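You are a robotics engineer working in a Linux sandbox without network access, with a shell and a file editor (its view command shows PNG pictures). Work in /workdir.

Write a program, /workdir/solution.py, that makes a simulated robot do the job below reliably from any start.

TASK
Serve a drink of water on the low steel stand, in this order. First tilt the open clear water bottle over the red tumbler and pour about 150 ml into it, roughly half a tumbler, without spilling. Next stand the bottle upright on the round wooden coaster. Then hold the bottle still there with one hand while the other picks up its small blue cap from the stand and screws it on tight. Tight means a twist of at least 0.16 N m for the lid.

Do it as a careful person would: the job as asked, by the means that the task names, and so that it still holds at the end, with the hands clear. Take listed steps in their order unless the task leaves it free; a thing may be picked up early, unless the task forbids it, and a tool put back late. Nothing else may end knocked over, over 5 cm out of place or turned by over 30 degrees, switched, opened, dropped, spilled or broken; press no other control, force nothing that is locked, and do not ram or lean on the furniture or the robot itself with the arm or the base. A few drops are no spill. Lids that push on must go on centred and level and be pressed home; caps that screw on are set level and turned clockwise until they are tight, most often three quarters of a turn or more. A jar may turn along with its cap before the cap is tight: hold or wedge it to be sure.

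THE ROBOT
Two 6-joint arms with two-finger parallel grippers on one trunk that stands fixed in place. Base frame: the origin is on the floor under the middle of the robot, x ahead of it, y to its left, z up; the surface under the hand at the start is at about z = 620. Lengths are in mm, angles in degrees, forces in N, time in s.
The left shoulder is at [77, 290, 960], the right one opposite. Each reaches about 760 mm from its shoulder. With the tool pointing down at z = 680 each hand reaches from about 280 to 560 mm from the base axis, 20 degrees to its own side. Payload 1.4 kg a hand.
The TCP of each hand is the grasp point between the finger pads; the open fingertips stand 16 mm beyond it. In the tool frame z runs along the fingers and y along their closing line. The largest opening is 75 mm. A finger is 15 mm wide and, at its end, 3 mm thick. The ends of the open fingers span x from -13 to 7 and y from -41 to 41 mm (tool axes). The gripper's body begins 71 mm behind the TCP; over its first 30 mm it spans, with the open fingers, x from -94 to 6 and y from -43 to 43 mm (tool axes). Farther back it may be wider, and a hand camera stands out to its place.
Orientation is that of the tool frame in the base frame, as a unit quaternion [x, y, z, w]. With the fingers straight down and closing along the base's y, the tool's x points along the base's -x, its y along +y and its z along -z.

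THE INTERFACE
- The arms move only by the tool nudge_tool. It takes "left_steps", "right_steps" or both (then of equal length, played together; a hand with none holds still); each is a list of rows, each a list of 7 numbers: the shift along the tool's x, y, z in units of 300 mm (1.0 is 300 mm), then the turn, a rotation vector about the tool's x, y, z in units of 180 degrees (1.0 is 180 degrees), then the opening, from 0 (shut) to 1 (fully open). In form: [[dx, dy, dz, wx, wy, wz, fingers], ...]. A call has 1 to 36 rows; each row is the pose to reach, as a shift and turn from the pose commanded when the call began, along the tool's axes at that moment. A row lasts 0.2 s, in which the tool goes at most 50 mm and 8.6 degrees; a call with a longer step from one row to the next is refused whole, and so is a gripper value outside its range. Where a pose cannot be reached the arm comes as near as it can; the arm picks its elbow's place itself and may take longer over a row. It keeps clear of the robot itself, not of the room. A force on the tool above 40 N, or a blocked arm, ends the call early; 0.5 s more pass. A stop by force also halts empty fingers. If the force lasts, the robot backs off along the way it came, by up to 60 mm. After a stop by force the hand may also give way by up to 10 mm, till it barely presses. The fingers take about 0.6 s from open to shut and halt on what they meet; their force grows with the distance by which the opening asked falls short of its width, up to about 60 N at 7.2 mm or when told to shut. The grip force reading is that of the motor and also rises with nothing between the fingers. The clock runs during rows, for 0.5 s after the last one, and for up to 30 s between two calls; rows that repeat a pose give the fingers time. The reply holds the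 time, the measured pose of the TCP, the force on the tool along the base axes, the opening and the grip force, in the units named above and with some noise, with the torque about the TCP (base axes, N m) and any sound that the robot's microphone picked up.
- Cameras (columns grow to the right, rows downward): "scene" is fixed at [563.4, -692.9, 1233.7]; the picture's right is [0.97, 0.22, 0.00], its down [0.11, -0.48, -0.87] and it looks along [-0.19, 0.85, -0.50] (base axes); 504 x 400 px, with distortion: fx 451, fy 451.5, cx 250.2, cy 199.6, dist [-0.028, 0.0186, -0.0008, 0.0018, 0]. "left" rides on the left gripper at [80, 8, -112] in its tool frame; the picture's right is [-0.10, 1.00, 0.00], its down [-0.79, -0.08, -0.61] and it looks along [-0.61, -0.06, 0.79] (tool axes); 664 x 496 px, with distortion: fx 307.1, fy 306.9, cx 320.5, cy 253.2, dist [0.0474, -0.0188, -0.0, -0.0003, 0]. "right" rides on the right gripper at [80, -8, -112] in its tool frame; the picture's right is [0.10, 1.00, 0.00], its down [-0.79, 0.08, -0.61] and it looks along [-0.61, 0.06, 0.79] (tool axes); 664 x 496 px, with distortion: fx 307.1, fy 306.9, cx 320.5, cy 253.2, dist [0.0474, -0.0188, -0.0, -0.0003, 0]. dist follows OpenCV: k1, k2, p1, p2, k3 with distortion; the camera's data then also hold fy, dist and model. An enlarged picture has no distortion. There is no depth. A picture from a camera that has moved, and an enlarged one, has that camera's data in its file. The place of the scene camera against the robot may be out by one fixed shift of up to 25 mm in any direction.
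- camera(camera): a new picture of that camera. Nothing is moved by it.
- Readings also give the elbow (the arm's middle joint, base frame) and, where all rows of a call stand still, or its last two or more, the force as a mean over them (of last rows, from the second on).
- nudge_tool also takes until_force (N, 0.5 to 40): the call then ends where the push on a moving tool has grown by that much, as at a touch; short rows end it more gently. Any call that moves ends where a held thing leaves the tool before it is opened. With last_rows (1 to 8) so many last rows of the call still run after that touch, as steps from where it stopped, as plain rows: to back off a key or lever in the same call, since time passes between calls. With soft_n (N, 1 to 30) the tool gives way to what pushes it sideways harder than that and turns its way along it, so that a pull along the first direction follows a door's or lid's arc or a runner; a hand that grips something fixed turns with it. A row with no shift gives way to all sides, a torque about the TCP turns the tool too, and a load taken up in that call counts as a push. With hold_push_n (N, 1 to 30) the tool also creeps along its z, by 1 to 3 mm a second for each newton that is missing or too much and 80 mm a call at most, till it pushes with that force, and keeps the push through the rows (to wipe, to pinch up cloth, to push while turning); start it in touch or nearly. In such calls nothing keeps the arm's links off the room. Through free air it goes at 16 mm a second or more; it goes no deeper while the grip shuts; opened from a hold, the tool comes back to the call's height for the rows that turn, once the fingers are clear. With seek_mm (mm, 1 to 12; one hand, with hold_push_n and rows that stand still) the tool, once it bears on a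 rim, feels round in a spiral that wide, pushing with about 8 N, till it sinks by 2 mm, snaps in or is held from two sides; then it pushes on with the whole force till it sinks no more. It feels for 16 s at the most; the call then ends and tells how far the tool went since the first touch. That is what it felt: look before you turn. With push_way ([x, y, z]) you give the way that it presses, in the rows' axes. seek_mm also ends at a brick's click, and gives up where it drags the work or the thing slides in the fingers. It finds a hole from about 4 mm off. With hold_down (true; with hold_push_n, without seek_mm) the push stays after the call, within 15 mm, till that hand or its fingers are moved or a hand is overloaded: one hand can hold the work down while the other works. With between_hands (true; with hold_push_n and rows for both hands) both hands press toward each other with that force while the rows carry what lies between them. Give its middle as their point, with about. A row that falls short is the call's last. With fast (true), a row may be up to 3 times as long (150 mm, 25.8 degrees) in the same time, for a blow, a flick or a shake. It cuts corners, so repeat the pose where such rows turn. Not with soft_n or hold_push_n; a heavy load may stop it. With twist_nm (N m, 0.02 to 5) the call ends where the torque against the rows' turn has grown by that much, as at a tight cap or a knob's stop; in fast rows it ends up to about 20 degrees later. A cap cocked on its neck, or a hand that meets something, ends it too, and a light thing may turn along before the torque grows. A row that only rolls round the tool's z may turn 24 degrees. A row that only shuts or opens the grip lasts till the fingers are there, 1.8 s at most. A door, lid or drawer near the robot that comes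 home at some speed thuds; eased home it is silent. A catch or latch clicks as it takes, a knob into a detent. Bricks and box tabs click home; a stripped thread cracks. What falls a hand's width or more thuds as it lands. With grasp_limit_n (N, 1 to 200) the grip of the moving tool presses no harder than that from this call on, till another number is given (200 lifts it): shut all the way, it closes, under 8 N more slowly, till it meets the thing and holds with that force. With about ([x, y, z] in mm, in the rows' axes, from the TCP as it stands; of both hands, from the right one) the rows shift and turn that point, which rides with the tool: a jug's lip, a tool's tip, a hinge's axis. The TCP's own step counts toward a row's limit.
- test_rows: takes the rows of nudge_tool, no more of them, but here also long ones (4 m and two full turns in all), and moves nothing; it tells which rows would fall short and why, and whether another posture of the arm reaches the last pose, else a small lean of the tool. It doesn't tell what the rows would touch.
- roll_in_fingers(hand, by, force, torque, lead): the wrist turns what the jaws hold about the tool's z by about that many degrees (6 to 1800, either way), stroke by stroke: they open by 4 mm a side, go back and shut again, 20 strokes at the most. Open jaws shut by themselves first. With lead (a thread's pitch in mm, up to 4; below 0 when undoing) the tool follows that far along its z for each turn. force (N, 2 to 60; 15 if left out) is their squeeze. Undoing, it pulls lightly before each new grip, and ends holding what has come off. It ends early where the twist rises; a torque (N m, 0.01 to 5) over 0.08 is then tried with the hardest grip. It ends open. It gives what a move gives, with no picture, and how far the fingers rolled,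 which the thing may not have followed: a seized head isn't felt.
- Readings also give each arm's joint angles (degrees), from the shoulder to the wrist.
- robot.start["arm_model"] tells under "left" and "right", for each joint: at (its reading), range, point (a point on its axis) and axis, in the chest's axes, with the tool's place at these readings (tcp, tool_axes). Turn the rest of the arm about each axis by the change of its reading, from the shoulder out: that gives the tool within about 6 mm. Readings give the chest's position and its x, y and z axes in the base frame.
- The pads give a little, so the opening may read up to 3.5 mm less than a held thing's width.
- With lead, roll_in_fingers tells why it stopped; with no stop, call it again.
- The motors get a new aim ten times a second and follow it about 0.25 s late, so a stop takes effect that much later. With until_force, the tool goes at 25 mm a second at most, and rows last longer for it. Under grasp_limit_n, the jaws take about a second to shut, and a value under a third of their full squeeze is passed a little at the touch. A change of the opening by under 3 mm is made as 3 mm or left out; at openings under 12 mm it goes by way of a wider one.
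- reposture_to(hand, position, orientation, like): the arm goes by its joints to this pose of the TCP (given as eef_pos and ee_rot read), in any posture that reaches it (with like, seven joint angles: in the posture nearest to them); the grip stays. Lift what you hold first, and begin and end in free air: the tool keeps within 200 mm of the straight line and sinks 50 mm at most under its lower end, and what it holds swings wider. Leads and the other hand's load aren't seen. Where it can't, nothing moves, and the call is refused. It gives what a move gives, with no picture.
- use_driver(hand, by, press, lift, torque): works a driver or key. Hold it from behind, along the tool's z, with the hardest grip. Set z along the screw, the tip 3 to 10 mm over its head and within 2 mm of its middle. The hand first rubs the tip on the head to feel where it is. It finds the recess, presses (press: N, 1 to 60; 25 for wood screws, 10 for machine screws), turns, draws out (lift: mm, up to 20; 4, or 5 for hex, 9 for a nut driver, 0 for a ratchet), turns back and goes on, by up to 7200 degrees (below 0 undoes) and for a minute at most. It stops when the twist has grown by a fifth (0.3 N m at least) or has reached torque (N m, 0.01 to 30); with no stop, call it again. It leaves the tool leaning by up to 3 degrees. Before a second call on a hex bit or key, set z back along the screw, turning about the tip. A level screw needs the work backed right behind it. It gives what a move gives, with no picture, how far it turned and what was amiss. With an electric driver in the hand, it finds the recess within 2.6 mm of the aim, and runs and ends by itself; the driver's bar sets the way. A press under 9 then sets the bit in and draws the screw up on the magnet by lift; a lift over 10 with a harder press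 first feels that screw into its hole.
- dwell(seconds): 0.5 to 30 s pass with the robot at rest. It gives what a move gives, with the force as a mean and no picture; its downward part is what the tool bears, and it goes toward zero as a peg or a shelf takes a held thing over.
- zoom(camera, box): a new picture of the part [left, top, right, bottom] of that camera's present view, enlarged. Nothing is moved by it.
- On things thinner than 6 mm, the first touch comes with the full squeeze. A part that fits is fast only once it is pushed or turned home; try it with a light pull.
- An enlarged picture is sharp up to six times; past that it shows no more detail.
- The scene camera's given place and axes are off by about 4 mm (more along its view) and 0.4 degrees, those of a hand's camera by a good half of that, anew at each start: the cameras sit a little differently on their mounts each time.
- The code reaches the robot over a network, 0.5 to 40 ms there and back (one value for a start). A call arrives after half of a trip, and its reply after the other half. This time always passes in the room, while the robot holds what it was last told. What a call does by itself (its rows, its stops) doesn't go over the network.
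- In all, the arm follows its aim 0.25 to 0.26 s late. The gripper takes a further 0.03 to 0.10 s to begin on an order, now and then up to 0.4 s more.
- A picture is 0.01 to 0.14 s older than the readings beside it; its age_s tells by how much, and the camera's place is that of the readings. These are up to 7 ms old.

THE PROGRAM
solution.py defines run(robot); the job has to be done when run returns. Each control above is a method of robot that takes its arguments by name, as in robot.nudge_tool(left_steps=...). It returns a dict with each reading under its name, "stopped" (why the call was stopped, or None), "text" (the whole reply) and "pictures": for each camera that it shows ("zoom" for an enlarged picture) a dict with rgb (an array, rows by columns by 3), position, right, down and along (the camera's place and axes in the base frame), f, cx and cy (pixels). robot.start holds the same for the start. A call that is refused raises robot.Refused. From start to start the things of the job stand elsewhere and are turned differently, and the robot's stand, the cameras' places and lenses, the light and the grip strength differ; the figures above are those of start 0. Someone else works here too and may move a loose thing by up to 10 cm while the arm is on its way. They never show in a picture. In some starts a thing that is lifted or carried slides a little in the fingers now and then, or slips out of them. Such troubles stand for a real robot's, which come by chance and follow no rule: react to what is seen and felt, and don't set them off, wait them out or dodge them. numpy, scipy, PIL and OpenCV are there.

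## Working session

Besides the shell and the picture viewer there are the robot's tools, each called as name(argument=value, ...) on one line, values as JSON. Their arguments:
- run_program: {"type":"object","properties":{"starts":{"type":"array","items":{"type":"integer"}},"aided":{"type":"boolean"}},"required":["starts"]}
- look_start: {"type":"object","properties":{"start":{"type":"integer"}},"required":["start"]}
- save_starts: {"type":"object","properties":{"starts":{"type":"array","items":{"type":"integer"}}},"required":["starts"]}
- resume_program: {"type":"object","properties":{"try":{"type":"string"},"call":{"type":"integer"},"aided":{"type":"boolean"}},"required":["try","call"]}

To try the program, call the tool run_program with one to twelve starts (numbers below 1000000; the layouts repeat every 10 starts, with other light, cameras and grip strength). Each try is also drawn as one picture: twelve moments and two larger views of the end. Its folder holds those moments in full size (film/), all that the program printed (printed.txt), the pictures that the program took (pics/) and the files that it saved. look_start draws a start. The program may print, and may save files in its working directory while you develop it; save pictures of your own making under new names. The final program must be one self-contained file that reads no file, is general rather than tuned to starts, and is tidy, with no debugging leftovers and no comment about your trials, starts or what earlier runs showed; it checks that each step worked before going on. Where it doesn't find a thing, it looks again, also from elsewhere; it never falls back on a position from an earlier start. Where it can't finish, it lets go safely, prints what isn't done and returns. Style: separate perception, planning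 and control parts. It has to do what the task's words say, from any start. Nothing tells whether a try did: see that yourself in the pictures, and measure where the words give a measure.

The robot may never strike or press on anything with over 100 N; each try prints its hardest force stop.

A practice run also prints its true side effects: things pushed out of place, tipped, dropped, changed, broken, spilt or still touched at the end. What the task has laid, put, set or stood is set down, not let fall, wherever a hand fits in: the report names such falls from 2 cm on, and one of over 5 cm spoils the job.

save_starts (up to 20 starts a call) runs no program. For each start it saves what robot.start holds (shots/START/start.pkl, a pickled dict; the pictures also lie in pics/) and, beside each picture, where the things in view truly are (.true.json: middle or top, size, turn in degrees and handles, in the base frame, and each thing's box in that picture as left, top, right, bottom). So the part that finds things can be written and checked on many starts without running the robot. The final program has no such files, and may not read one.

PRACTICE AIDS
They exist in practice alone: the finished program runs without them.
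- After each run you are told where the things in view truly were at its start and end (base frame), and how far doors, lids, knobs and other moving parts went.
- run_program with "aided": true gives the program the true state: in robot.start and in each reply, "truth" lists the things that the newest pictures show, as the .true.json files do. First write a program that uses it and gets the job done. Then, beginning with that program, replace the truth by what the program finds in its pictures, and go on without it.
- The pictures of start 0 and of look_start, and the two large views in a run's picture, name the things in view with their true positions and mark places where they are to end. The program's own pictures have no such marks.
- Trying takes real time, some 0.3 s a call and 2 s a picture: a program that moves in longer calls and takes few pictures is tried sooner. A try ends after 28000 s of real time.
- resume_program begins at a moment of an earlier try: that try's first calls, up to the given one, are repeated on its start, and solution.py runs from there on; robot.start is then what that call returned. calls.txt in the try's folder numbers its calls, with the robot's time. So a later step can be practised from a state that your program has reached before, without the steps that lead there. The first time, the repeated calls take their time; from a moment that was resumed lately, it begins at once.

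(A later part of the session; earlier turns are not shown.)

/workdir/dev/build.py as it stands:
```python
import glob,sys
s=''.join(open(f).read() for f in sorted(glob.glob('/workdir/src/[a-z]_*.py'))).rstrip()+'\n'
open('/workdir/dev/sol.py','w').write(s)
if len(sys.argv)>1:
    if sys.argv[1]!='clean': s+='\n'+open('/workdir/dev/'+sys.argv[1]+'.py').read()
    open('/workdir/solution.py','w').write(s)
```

View /workdir/runs/030_start10/film.png

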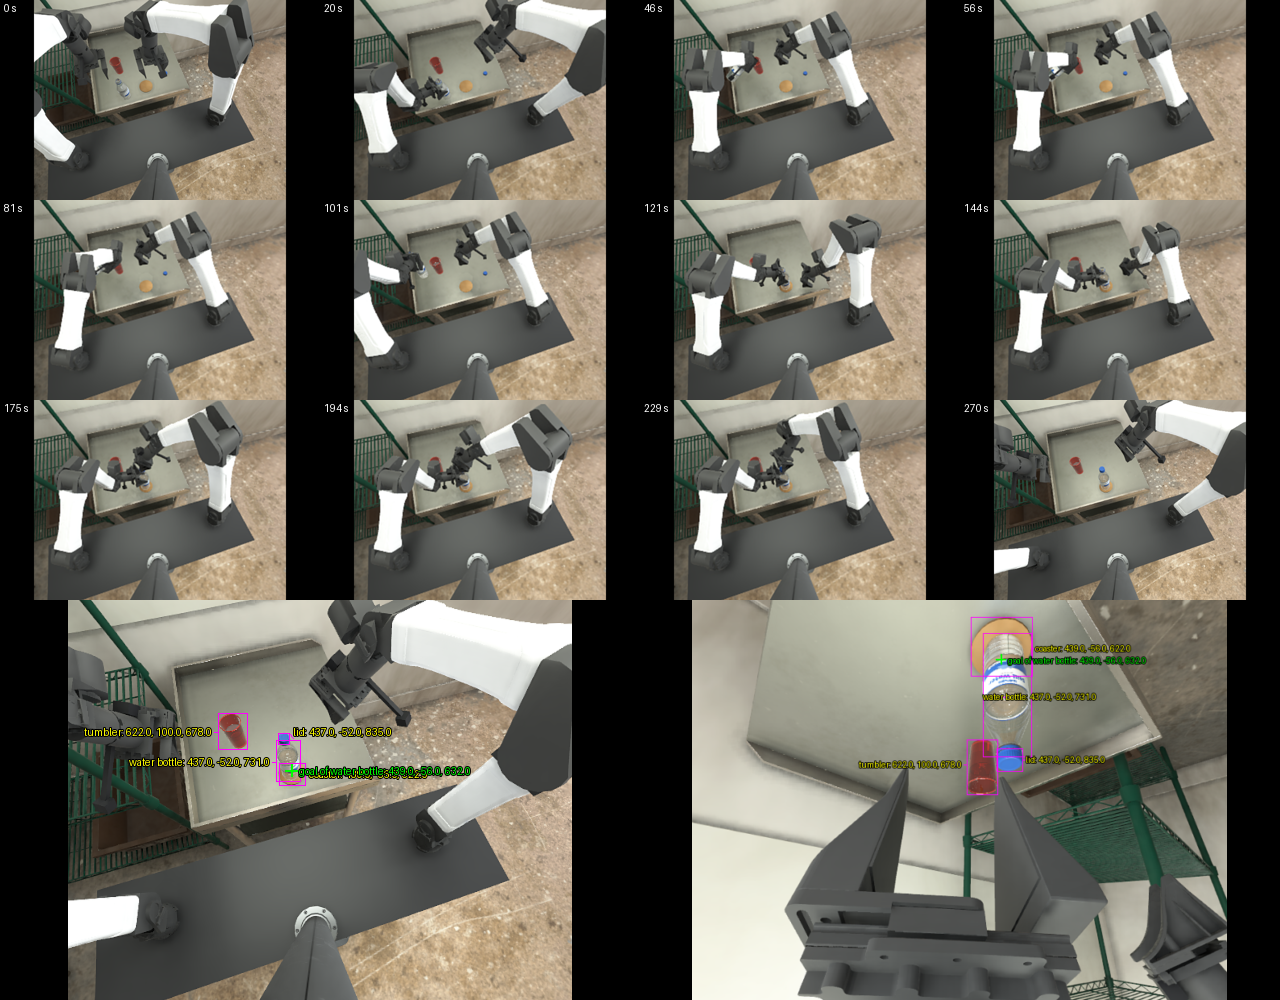

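run_program(starts=[0,1,2,3,4,5,6,7,8,9], aided=true)

```text
start 0: the program ran to its end; ended at 265 s after 221 calls; force stops 0; side effects: none; picture: runs/031_start0/film.png
truly, at the start (base frame, mm): water bottle middle [407.0, 92.0, 726.0], turned -17.0 degrees; tumbler middle [622.0, 100.0, 678.0], turned -149.0 degrees; coaster middle [440.0, -56.0, 622.0], turned -19.0 degrees; lid middle [500.0, -220.0, 626.0], turned 0.0 degrees
truly, at the end (base frame, mm): water bottle middle [437.0, -54.0, 731.0], turned -46.0 degrees; tumbler middle [623.0, 100.0, 678.0], turned -149.0 degrees; coaster middle [439.0, -55.0, 622.0], turned -19.0 degrees; lid middle [437.0, -54.0, 835.0], turned 164.0 degrees
Poured about 164 ml.

start 1: the program ran to its end; ended at 134 s after 167 calls; force stops 0; side effects: water bottle is still touched; picture: runs/031_start1/film.png
truly, at the start (base frame, mm): water bottle middle [665.0, 140.0, 726.0], turned 143.0 degrees; tumbler middle [604.0, 41.0, 678.0], turned -93.0 degrees; coaster middle [453.0, -114.0, 622.0], turned 15.0 degrees; lid middle [564.0, -120.0, 626.0], turned 0.0 degrees
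truly, at the end (base frame, mm): water bottle middle [461.0, -111.0, 783.0], turned 89.0 degrees; tumbler middle [604.0, 41.0, 678.0], turned -93.0 degrees; coaster middle [453.0, -114.0, 622.0], turned 15.0 degrees; lid middle [564.0, -120.0, 626.0], turned 0.0 degrees
Poured about 163 ml.
FAILED Trouble('the bottle cannot be brought over the coaster')

start 2: the program ran to its end; ended at 268 s after 243 calls; force stops 0; side effects: none; picture: runs/031_start2/film.png
truly, at the start (base frame, mm): water bottle middle [607.0, 301.0, 726.0], turned -9.0 degrees; tumbler middle [671.0, 116.0, 678.0], turned -64.0 degrees; coaster middle [502.0, 140.0, 622.0], turned 167.0 degrees; lid middle [550.0, -85.0, 626.0], turned 0.0 degrees
truly, at the end (base frame, mm): water bottle middle [495.0, 139.0, 731.0], turned -74.0 degrees; tumbler middle [671.0, 116.0, 678.0], turned -64.0 degrees; coaster middle [503.0, 142.0, 622.0], turned 166.0 degrees; lid middle [495.0, 139.0, 835.0], turned 146.0 degrees
Poured about 155 ml.

start 3: the program ran to its end; ended at 361 s after 290 calls; force stops 0; side effects: water bottle is still touched; picture: runs/031_start3/film.png
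truly, at the start (base frame, mm): water bottle middle [516.0, 154.0, 726.0], turned 179.0 degrees; tumbler middle [701.0, 43.0, 678.0], turned 167.0 degrees; coaster middle [422.0, -67.0, 622.0], turned -86.0 degrees; lid middle [609.0, -120.0, 626.0], turned 0.0 degrees
truly, at the end (base frame, mm): water bottle middle [426.0, -60.0, 732.0], turned 131.0 degrees; tumbler middle [701.0, 43.0, 678.0], turned 167.0 degrees; lid middle [426.0, -60.0, 836.0], turned -51.0 degrees
Poured about 158 ml.
FAILED Trouble('the cap does not get tight')

start 4: the program ran to its end; ended at 277 s after 244 calls; force stops 0; side effects: none; picture: runs/031_start4/film.png
truly, at the start (base frame, mm): water bottle middle [623.0, 301.0, 726.0], turned -1.0 degrees; tumbler middle [610.0, 56.0, 678.0], turned 94.0 degrees; coaster middle [531.0, -70.0, 622.0], turned 23.0 degrees; lid middle [594.0, -170.0, 626.0], turned 0.0 degrees
truly, at the end (base frame, mm): water bottle middle [529.0, -67.0, 731.0], turned -80.0 degrees; tumbler middle [610.0, 56.0, 678.0], turned 94.0 degrees; coaster middle [531.0, -67.0, 622.0], turned 24.0 degrees; lid middle [529.0, -67.0, 835.0], turned 93.0 degrees
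Poured about 157 ml.

start 5: the program ran to its end; ended at 44 s after 52 calls; force stops 0; side effects: water bottle tipped; water bottle is still touched; picture: runs/031_start5/film.png
truly, at the start (base frame, mm): water bottle middle [489.0, 311.0, 726.0], turned -123.0 degrees; tumbler middle [747.0, 146.0, 678.0], turned 66.0 degrees; coaster middle [490.0, 110.0, 622.0], turned -76.0 degrees
truly, at the end (base frame, mm): water bottle middle [728.0, 239.0, 764.0], turned 165.0 degrees; tumbler middle [747.0, 146.0, 678.0], turned 66.0 degrees; coaster middle [490.0, 110.0, 622.0], turned -76.0 degrees; lid middle [600.0, -4.0, 626.0], turned 0.0 degrees
FAILED Trouble("a pose is out of the left arm's reach")

start 6: the program ran to its end; ended at 297 s after 260 calls; force stops 0; side effects: none; picture: runs/031_start6/film.png
truly, at the start (base frame, mm): water bottle middle [681.0, 161.0, 726.0], turned -70.0 degrees; tumbler middle [656.0, 59.0, 678.0], turned -169.0 degrees; coaster middle [557.0, -75.0, 622.0], turned -157.0 degrees
truly, at the end (base frame, mm): water bottle middle [548.0, -81.0, 731.0], turned -114.0 degrees; tumbler middle [656.0, 59.0, 678.0], turned -169.0 degrees; coaster middle [551.0, -75.0, 622.0], turned -157.0 degrees; lid middle [548.0, -81.0, 835.0], turned 160.0 degrees
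Poured about 148 ml.

start 7: the program ran to its end; ended at 23 s after 26 calls; force stops 0; side effects: water bottle is still touched; picture: runs/031_start7/film.png
truly, at the start (base frame, mm): water bottle middle [554.0, 206.0, 726.0], turned -1.0 degrees; tumbler middle [731.0, 185.0, 678.0], turned 133.0 degrees; coaster middle [606.0, 47.0, 622.0], turned 55.0 degrees
truly, at the end (base frame, mm): water bottle middle [548.0, 205.0, 727.0], turned -2.0 degrees; tumbler middle [731.0, 185.0, 678.0], turned 133.0 degrees; coaster middle [606.0, 47.0, 622.0], turned 55.0 degrees; lid middle [550.0, -82.0, 626.0], turned 0.0 degrees
FAILED Stopped('the left arm was stopped: stopped in row 3 (left hand): the held thing left the tool; the commanded pose is now the measured one')

start 8: the program ran to its end; ended at 360 s after 285 calls; force stops 0; side effects: water bottle is still touched; picture: runs/031_start8/film.png
truly, at the start (base frame, mm): water bottle middle [393.0, 237.0, 726.0], turned -14.0 degrees; tumbler middle [430.0, 133.0, 678.0], turned -18.0 degrees; coaster middle [383.0, -23.0, 622.0], turned 170.0 degrees; lid middle [443.0, -170.0, 626.0], turned 0.0 degrees
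truly, at the end (base frame, mm): water bottle middle [386.0, -21.0, 731.0], turned -127.0 degrees; tumbler middle [430.0, 133.0, 678.0], turned -18.0 degrees; coaster middle [383.0, -23.0, 622.0], turned 170.0 degrees; lid middle [386.0, -21.0, 836.0], turned -92.0 degrees
Poured about 155 ml.
FAILED Trouble('the cap does not get tight')

start 9: the program ran to its end; ended at 282 s after 251 calls; force stops 0; side effects: none; picture: runs/031_start9/film.png
truly, at the start (base frame, mm): water bottle middle [564.0, 117.0, 726.0], turned -1.0 degrees; tumbler middle [650.0, 216.0, 678.0], turned -44.0 degrees; coaster middle [442.0, -10.0, 622.0], turned 31.0 degrees
truly, at the end (base frame, mm): water bottle middle [436.0, -9.0, 731.0], turned -45.0 degrees; tumbler middle [650.0, 216.0, 678.0], turned -44.0 degrees; coaster middle [439.0, -9.0, 622.0], turned 30.0 degrees; lid middle [436.0, -9.0, 835.0], turned 173.0 degrees
Poured about 137 ml.
```

```bash
cd /workdir; for s in 1 5 7; do echo == $s; grep -v '^  *File\|^    [a-zA-Z~^]\|^  *\^\|^  *~' runs/031_start$s/log.txt | tail -n $([ $s = 1 ] && echo 22 || echo 12) | cut -c1-200; done; for s in 0 2 3 4 6 8 9; do echo == $s; grep 'above\|seat\|tight\|NECK\|TEXT\|stood' runs/031_start$s/log.txt | cut -c1-150; done; grep stroke runs/031_start[38]/log.txt | cut -d: -f2
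```

```text
== 1
  116   look#119 r coa[4 3 0] tum[-1  6  0] bot[ 0 -2  3]1/1 cap[4 5 0] miss: [-1.3 -2.9  3.5  0.6  1.4  0.9]
  117   look#121 l bot[ 0 -2  2]1/1 miss: [ 0.9  2.8 -3.8 -2.7 -2.  -3.5]
  117   look#125 r coa[3 4 0] bot[ 0 -4  2]1/0 miss: [-1.4 -2.2  3.3  0.7  1.4  0.9]
  120   look#128 l bot[ 0 -2  3]1/0 miss: [ 1.1  1.1 -2.8 -3.2 -1.8 -3.7]
  120   look#132 r bot[-1  1  3]1/0 miss:coa [-1.1 -3.   3.3  0.7  1.4  0.9]
  122 plan set the bottle down [7 0] 
  122 plan watch the coaster [73] 
  122   look#136 r coa[5 2 0] tum[0 4 0] bot[-2 -1  3]1/1 cap[6 3 0] miss: [-1.7 -2.5  3.4  0.5  1.3  0.8]
  124   look#138 l bot[-1 -1  2]1/0 miss: [-0.3  3.6 -3.2 -3.8 -1.9 -3.7]
  124   look#142 r coa[5 2 0] bot[-1 -1  3]1/0 miss: [-1.7 -2.5  3.2  0.5  1.3  0.8]
  127   look#146 l bot[0 0 3]1/0 miss: [-0.2  3.4 -2.6 -3.8 -2.  -3.8]
  127   look#150 r bot[-1  0  3]1/0 miss:coa [-1.5 -2.5  3.1  0.5  1.3  0.8]
  129 plan set the bottle down [7 0] 
  129 plan watch the coaster [73] 
  130   look#154 r coa[5 3 0] tum[0 4 0] bot[ 1 -1  3]1/0 cap[7 4 0] miss: [-2.  -1.7  3.7  0.7  1.3  0.7]
  131   look#156 l bot[-1 -1  4]1/1 miss: [-0.4  1.4 -2.9 -4.6 -1.8 -4.1]
  131   look#160 r coa[5 3 0] bot[-1 -2  4]1/0 miss: [-2.1 -1.3  3.6  0.7  1.3  0.7]
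  133   look#162 l bot[ 0 -3  3]1/0 miss: [ 0.   0.2 -3.  -4.9 -1.7 -4.3]
  133   look#166 r bot[-1 -1  3]1/0 miss:coa [-2.1 -1.9  3.6  0.8  1.3  0.7]
  134 Traceback (most recent call last):
<run_path>.Trouble: the bottle cannot be brought over the coaster

== 5
   27 plan pour [205] tum12
   27 plan watch the tumbler [102] 
   30   look#32 r coa[3 6 0] tum[2 4 0] bot[ 3  1 -1]1/0 miss:cap [ 4.5 -3.2 -8.9  0.5  4.9  2.4]
   36   look#34 l bot[11 -1 -9]7/1 miss: [-0.7  1.6 -2.6  2.2  2.  -4.1]
   36   look#38 r tum[ 5  0 -1] bot[ 5  3 -2]7/5 miss: [ 5.3 -5.5 -8.2  0.9  5.1  2.8]
   42   look#40 l bot[ 4 -3  1]48/47 miss: [-4.7  3.7  2.7  2.  -0.8 -3.5]
   42   look#44 r tum[ 4  0 -1] bot[5 0 0]48/48 miss: [ 5.8 -6.4 -7.8  0.7  5.2  2.6]
   44   look#46 l bot[ 7 -1  0]56/56 miss: [-3.7  6.2  1.4  1.6 -2.5 -2.2]
   44   look#50 r tum[ 5 -1 -1] bot[6 0 0]56/55 miss: [ 6.  -6.7 -7.4  0.6  5.3  2.7]
   44 Traceback (most recent call last):
<run_path>.Trouble: a pose is out of the left arm's reach

== 7
    3   look#3 r coa[12 -5  0] tum[16 -6  0] bot[12 -7  1] cap[13 -3  0] miss: [ 0.3 -0.  -1.  -1.7  1.   1. ]
    7   look#5 l coa[7 1 0] tum[7 1 0] bot[4 2 0] cap[ 9 -1  0] miss: [ 1.2 -0.9  0.5 -0.6 -1.  -1.3]
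    8 plan grasp the bottle [18] 
   10   look#10 l coa[6 2 0] bot[1 3 1] cap[8 2 0] miss:tum [ 2.2 -1.4  1.1 -0.9 -0.7 -1.6]
   14   look#15 l coa[5 2 0] bot[2 2 1] miss:tum,cap [ 2.6 -0.8  1.6 -0.9 -0.5 -1.3]
   16   look#20 l coa[4 1 0] bot[2 1 1] miss:tum,cap [ 3.1  0.6  2.  -0.7 -0.4 -1.3]
   19 shut left 58.80
   19   look#23 l bot[ 3  0 -1]0/2 miss: [ 3.   0.6  1.9 -0.7 -0.4 -1.3]
   23 STOP nudge_tool stopped in row 3 (left hand): the held thing left the tool; the commanded pose is now the measured one | time_s: 22.6 left_eef_pos: [567.2, 201.8, 788.5] left_ee_rot: [0.114, 0.7
   23 Traceback (most recent call last):
<run_path>.Stopped: the left arm was stopped: stopped in row 3 (left hand): the held thing left the tool; the commanded pose is now the measured one

== 0
  122 stood [-0.8 -0.9  5.2]
  152 above [-0.3 -0.7 10.2]
  168 seat [ 0.6 -1.  -4.7] 0.86
  246 tight 5 [0.24 0.34 0.73] [-0.5 -0.6 -8. ]
== 2
  120 stood [3.5 1.  4.4]
  152 above [ 0.5 -0.1 12.1]
  168 seat [-0.3  0.  -5.2] 0.47
  250 tight 5 [0.24 0.35 0.44 0.66] [-1.1 -0.1 -8.6]
== 3
  120 stood [1.1 1.6 5.2]
  155 above [ 1.9 -1.5 10.2]
  172   NECK MISSED
  172 seat [-0.7  0.6 -7.5] 0.53
    raise Trouble("the cap does not get tight")
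<run_path>.Trouble: the cap does not get tight
== 4
  130 stood [ 1.9 -1.   4.7]
  162 above [ 1.3  3.3 13.2]
  179 seat [ 2.7  1.4 -7.1] 1.39
  258   NECK MISSED
  258 tight 5 [0.05 0.25 0.32 0.39 0.54] [ 2.5 -0.4 -5.5]
== 6
  133 stood [2.5 0.2 4.9]
  169 above [ 0.4  0.6 10.6]
  185 seat [ 0.3 -2.  -4.8] 0.68
  280   NECK MISSED
  280 tight 6 [0.26 0.33 0.39 0.60] [  5.6   2.5 -48.8]
== 8
  126 stood [2.3 1.1 5.2]
  158 above [-0.6 -1.7  9. ]
  173 seat [-0.8  0.8 -5.4] 1.05
    raise Trouble("the cap does not get tight")
<run_path>.Trouble: the cap does not get tight
== 9
  142 stood [-0.9 -2.3  5. ]
  172 above [-1.5  1.4 12.4]
  188 seat [ 0.6 -1.3 -4.6] 1.31
  262 tight 5 [0.27 0.36 0.52] [  0.9   8.4 -17.1]
  178 stroke [0.06 0.04 0.08 0.10 0.10] [-0.4  1.   6.7]
  193 stroke [0.10 0.09 0.09 0.09 0.10] [-7.5  6.3  4.6]
  209 stroke [0.02 0.08 0.06 0.05 0.10] [-9.8  4.5  1.5]
  225 stroke [0.04 0.07 0.11 0.12 0.09] [-9.9  1.1  2.4]
  241 stroke [0.04 0.06 0.08 0.06 0.08] [-11.9   1.1  -1.4]
  256 stroke [0.02 0.04 0.06 0.09 0.09] [-12.2  -0.1  -0.1]
  273 stroke [0.04 0.07 0.07 0.09 0.12] [-11.5   0.4  -0.3]
  288 stroke [0.06 0.08 0.04 0.12 0.06] [-11.5  -2.1  -2.9]
  303 stroke [0.06 0.11 0.03 0.11 0.11] [-12.7  -0.7  -3.2]
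  320 stroke [0.02 0.05 0.10 0.10 0.10] [-12.2  -0.7  -1.4]
  335 stroke [0.06 0.08 0.08 0.09 0.07] [-12.1  -2.4  -2.8]
  351 stroke [0.05 0.08 0.05 0.07 0.07] [-11.   -1.3  -3.5]
  179 stroke [0.08 0.09 0.09 0.08 0.17] [-6.6  3.   5.1]
  194 stroke [0.10 0.12 0.06 0.11 0.11] [-5.8  4.5  2.7]
  208 stroke [0.10 0.07 0.09 0.08 0.14] [-5.7  4.8  5.2]
  224 stroke [0.04 0.04 0.07 0.08 0.12] [-4.7  3.   4.3]
  240 stroke [0.07 0.08 0.12 0.09 0.09] [-4.5  1.4  0.2]
  256 stroke [0.05 0.10 0.06 0.10 0.07] [-5.9  0.6 -0.2]
  272 stroke [0.06 0.10 0.07 0.10 0.06] [-5.9 -0.8 -0.7]
  288 stroke [0.09 0.08 0.04 0.03 0.10] [-5.5  0.1 -1.3]
  304 stroke [0.08 0.06 0.06 0.07 0.11] [-7.7 -0.4 -1.4]
  319 stroke [0.07 0.09 0.06 0.09 0.12] [-7.  -0.2 -1.5]
  335 stroke [0.08 0.10 0.13 0.06 0.09] [-6.9  0.3 -0.1]
  350 stroke [0.06 0.06 0.08 0.06 0.08] [-6.3 -0.3 -1. ]
```

```bash
cd /workdir && wc -l src/*.py dev/hook.py dev/build.py && cat src/a_base.py
```

```text
  178 src/a_base.py
  445 src/b_perception.py
   48 src/c_gauge.py
  246 src/d_planning.py
  158 src/e_control.py
  303 src/f_job.py
   42 dev/hook.py
    6 dev/build.py
 1426 total
"""Serve a drink of water: pour into the tumbler, stand the bottle on the coaster, screw its cap on.

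The left hand handles the bottle. The right hand watches it with its camera and then fits the cap.
Lengths are in mm, angles in degrees, forces in N, torques in N m; poses are 4 x 4 matrices.
"""
from collections import namedtuple
from contextlib import contextmanager
from functools import partial
from itertools import product

import cv2
import numpy as np
from scipy.spatial import cKDTree
from scipy.spatial.transform import Rotation

TABLE = 620.0
COASTER_TOP = TABLE + 4.5
BOTTLE_HEIGHT = 213.0
TUMBLER_HEIGHT = 114.5
SERVING_ML = 150.0
SIDES = ("left", "right")
THINGS = ("coaster", "tumbler", "bottle", "cap")


class Trouble(Exception):
    """A step cannot be finished."""


# ======================================================================================
# Geometry (the functions broadcast over leading axes)
# ======================================================================================

def spin(axis, angle):
    """A turn about coordinate axis 0, 1 or 2."""
    angle = np.radians(angle)
    pose = np.tile(np.eye(4), np.shape(angle) + (1, 1))
    i, j = (axis + 1) % 3, (axis + 2) % 3
    pose[..., i, i] = pose[..., j, j] = np.cos(angle)
    pose[..., j, i] = np.sin(angle)
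    pose[..., i, j] = -np.sin(angle)
    return pose


def shift(x=0.0, y=0.0, z=0.0):
    x, y, z = np.broadcast_arrays(x, y, z)
    pose = np.tile(np.eye(4), x.shape + (1, 1))
    pose[..., 0, 3], pose[..., 1, 3], pose[..., 2, 3] = x, y, z
    return pose


def frame(position, turn=(0.0, 0.0, 0.0)):
    """One pose from a position and a rotation vector."""
    pose = np.eye(4)
    pose[:3, :3] = cv2.Rodrigues(np.radians(np.array(turn, float)))[0]
    pose[:3, 3] = position
    return pose


def aimed(pitch):
    """The tool pointing along x and down by pitch, its fingers closing level, its camera below."""
    return spin(1, 90 + np.asarray(pitch))


def origin(pose):
    return pose[..., :3, 3]


def invert(pose):
    return np.linalg.inv(pose)


def transform(pose, points):
    return np.asarray(points) @ np.swapaxes(pose[..., :3, :3], -1, -2) + pose[..., None, :3, 3]


def turn_between(start, end):
    """The rotation vector from one pose to another, in the first one's axes."""
    return Rotation.from_matrix(start[:3, :3].T @ end[:3, :3]).as_rotvec(degrees=True)


def blend(start, end, fractions):
    """Poses on the straight way from one pose to another."""
    fractions = np.asarray(fractions)[:, None]
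    poses = np.tile(np.eye(4), (len(fractions), 1, 1))
    turns = Rotation.from_rotvec(fractions * turn_between(start, end), degrees=True)
    poses[:, :3, :3] = start[:3, :3] @ turns.as_matrix()
    poses[:, :3, 3] = origin(start) + fractions * (origin(end) - origin(start))
    return poses


def eased(count):
    """Fractions of a way that starts and ends gently."""
    u = np.arange(1, count + 1) / count
    return u * u * (3 - 2 * u)


def length(vector):
    return np.linalg.norm(vector, axis=-1)


def unit(vector):
    return vector / (length(vector)[..., None] + 1e-12)


def bearing(vector):
    return np.degrees(np.arctan2(vector[..., 1], vector[..., 0]))


def lean(pose):
    """How far the pose's z axis is off the vertical."""
    return np.degrees(np.arccos(np.clip(pose[2, 2], -1, 1)))


def circle(radius, height, angles):
    a = np.radians(angles)
    return np.stack(np.broadcast_arrays(radius * np.cos(a), radius * np.sin(a), height), -1)


def grid(*axes):
    """Every combination of the given values, as one flat array for each axis."""
    return [values.ravel() for values in np.meshgrid(*axes, indexing="ij")]


class Arm:
    """Closed-form kinematics of one arm, for the six joints that move."""

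    LIMITS = np.array([[-148, 173], [-88, 118], [15, 175], [-88, 88], [2, 178], [-118, 118]], float)
    SHOULDER_OUT, UPPER, FORE, FORE_UP, WRIST = 20.0, 264.0, 245.0, 60.0, 74.0
    TOOL = np.array([44.0, 0.0, 166.3])

    def __init__(self, side):
        self.sign = 1 if side == "left" else -1
        self.base = np.array([60.0, 300.0 * self.sign, 960.0])

    def links(self, joints):
        """Poses of the elbow, the wrist's first joint, the wrist's centre and the tool."""
        q = np.moveaxis(np.asarray(joints, float), -1, 0)
        shoulder = shift(*self.base) @ spin(2, -self.sign * q[0]) @ shift(x=self.SHOULDER_OUT)
        elbow = shoulder @ spin(1, q[1]) @ shift(z=self.UPPER) @ spin(1, q[2] - 90)
        wrist = elbow @ shift(x=self.FORE, z=self.FORE_UP) @ spin(1, q[3])
        centre = wrist @ shift(x=self.WRIST) @ spin(2, self.sign * (q[4] - 90))
        tool = centre @ spin(0, -self.sign * q[5]) @ spin(1, 90) @ shift(*self.TOOL)
        return elbow, wrist, centre, tool

    def forward(self, joints):
        return self.links(joints)[-1]

    def inverse(self, pose):
        """Joint angles for a tool pose; out of reach, the elbow comes out beyond its limit."""
        reach = origin(pose) - pose[..., :3, :3] @ self.TOOL - self.base
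        swing = bearing(reach)
        m = spin(2, -swing) @ pose @ spin(1, -90)
        yaw = np.arcsin(np.clip(m[..., 1, 0], -1, 1))
        pitch = np.arctan2(-m[..., 2, 0], m[..., 0, 0])
        roll = np.arctan2(-m[..., 1, 2], m[..., 1, 1])
        out = length(reach[..., :2]) - self.SHOULDER_OUT - self.WRIST * np.cos(pitch)
        up = reach[..., 2] + self.WRIST * np.sin(pitch)
        span, fore = np.hypot(out, up), np.hypot(self.FORE, self.FORE_UP)
        bend = np.arccos(np.clip((self.UPPER ** 2 + span ** 2 - fore ** 2) / (2 * self.UPPER * span), -1, 1))
        upper = np.pi / 2 - np.arctan2(up, out) - bend
        forearm = np.arctan2(self.FORE_UP, self.FORE) - np.arctan2(
            up - self.UPPER * np.cos(upper), out - self.UPPER * np.sin(upper))
        return np.degrees(np.stack([
            -self.sign * np.radians(swing), upper, forearm - upper + np.pi / 2, pitch - forearm,
            self.sign * yaw + np.pi / 2, -self.sign * roll], -1))

    def margin(self, joints):
        """Degrees left to the nearest joint limit."""
        return np.minimum(joints - self.LIMITS[:, 0], self.LIMITS[:, 1] - joints).min(-1)

    def jacobian(self, joints):
        """The tool's shift (3 rows) and turn (3 rows) in base axes for a degree of each joint."""
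        poses = self.forward(joints + 0.01 * np.vstack([np.zeros(6), np.eye(6)]))
        skew = poses[1:, :3, :3] @ poses[0, :3, :3].T
        turns = np.degrees([skew[:, 2, 1], skew[:, 0, 2], skew[:, 1, 0]])
        return np.vstack([(origin(poses[1:]) - origin(poses[0])).T, turns]) / 0.01
```

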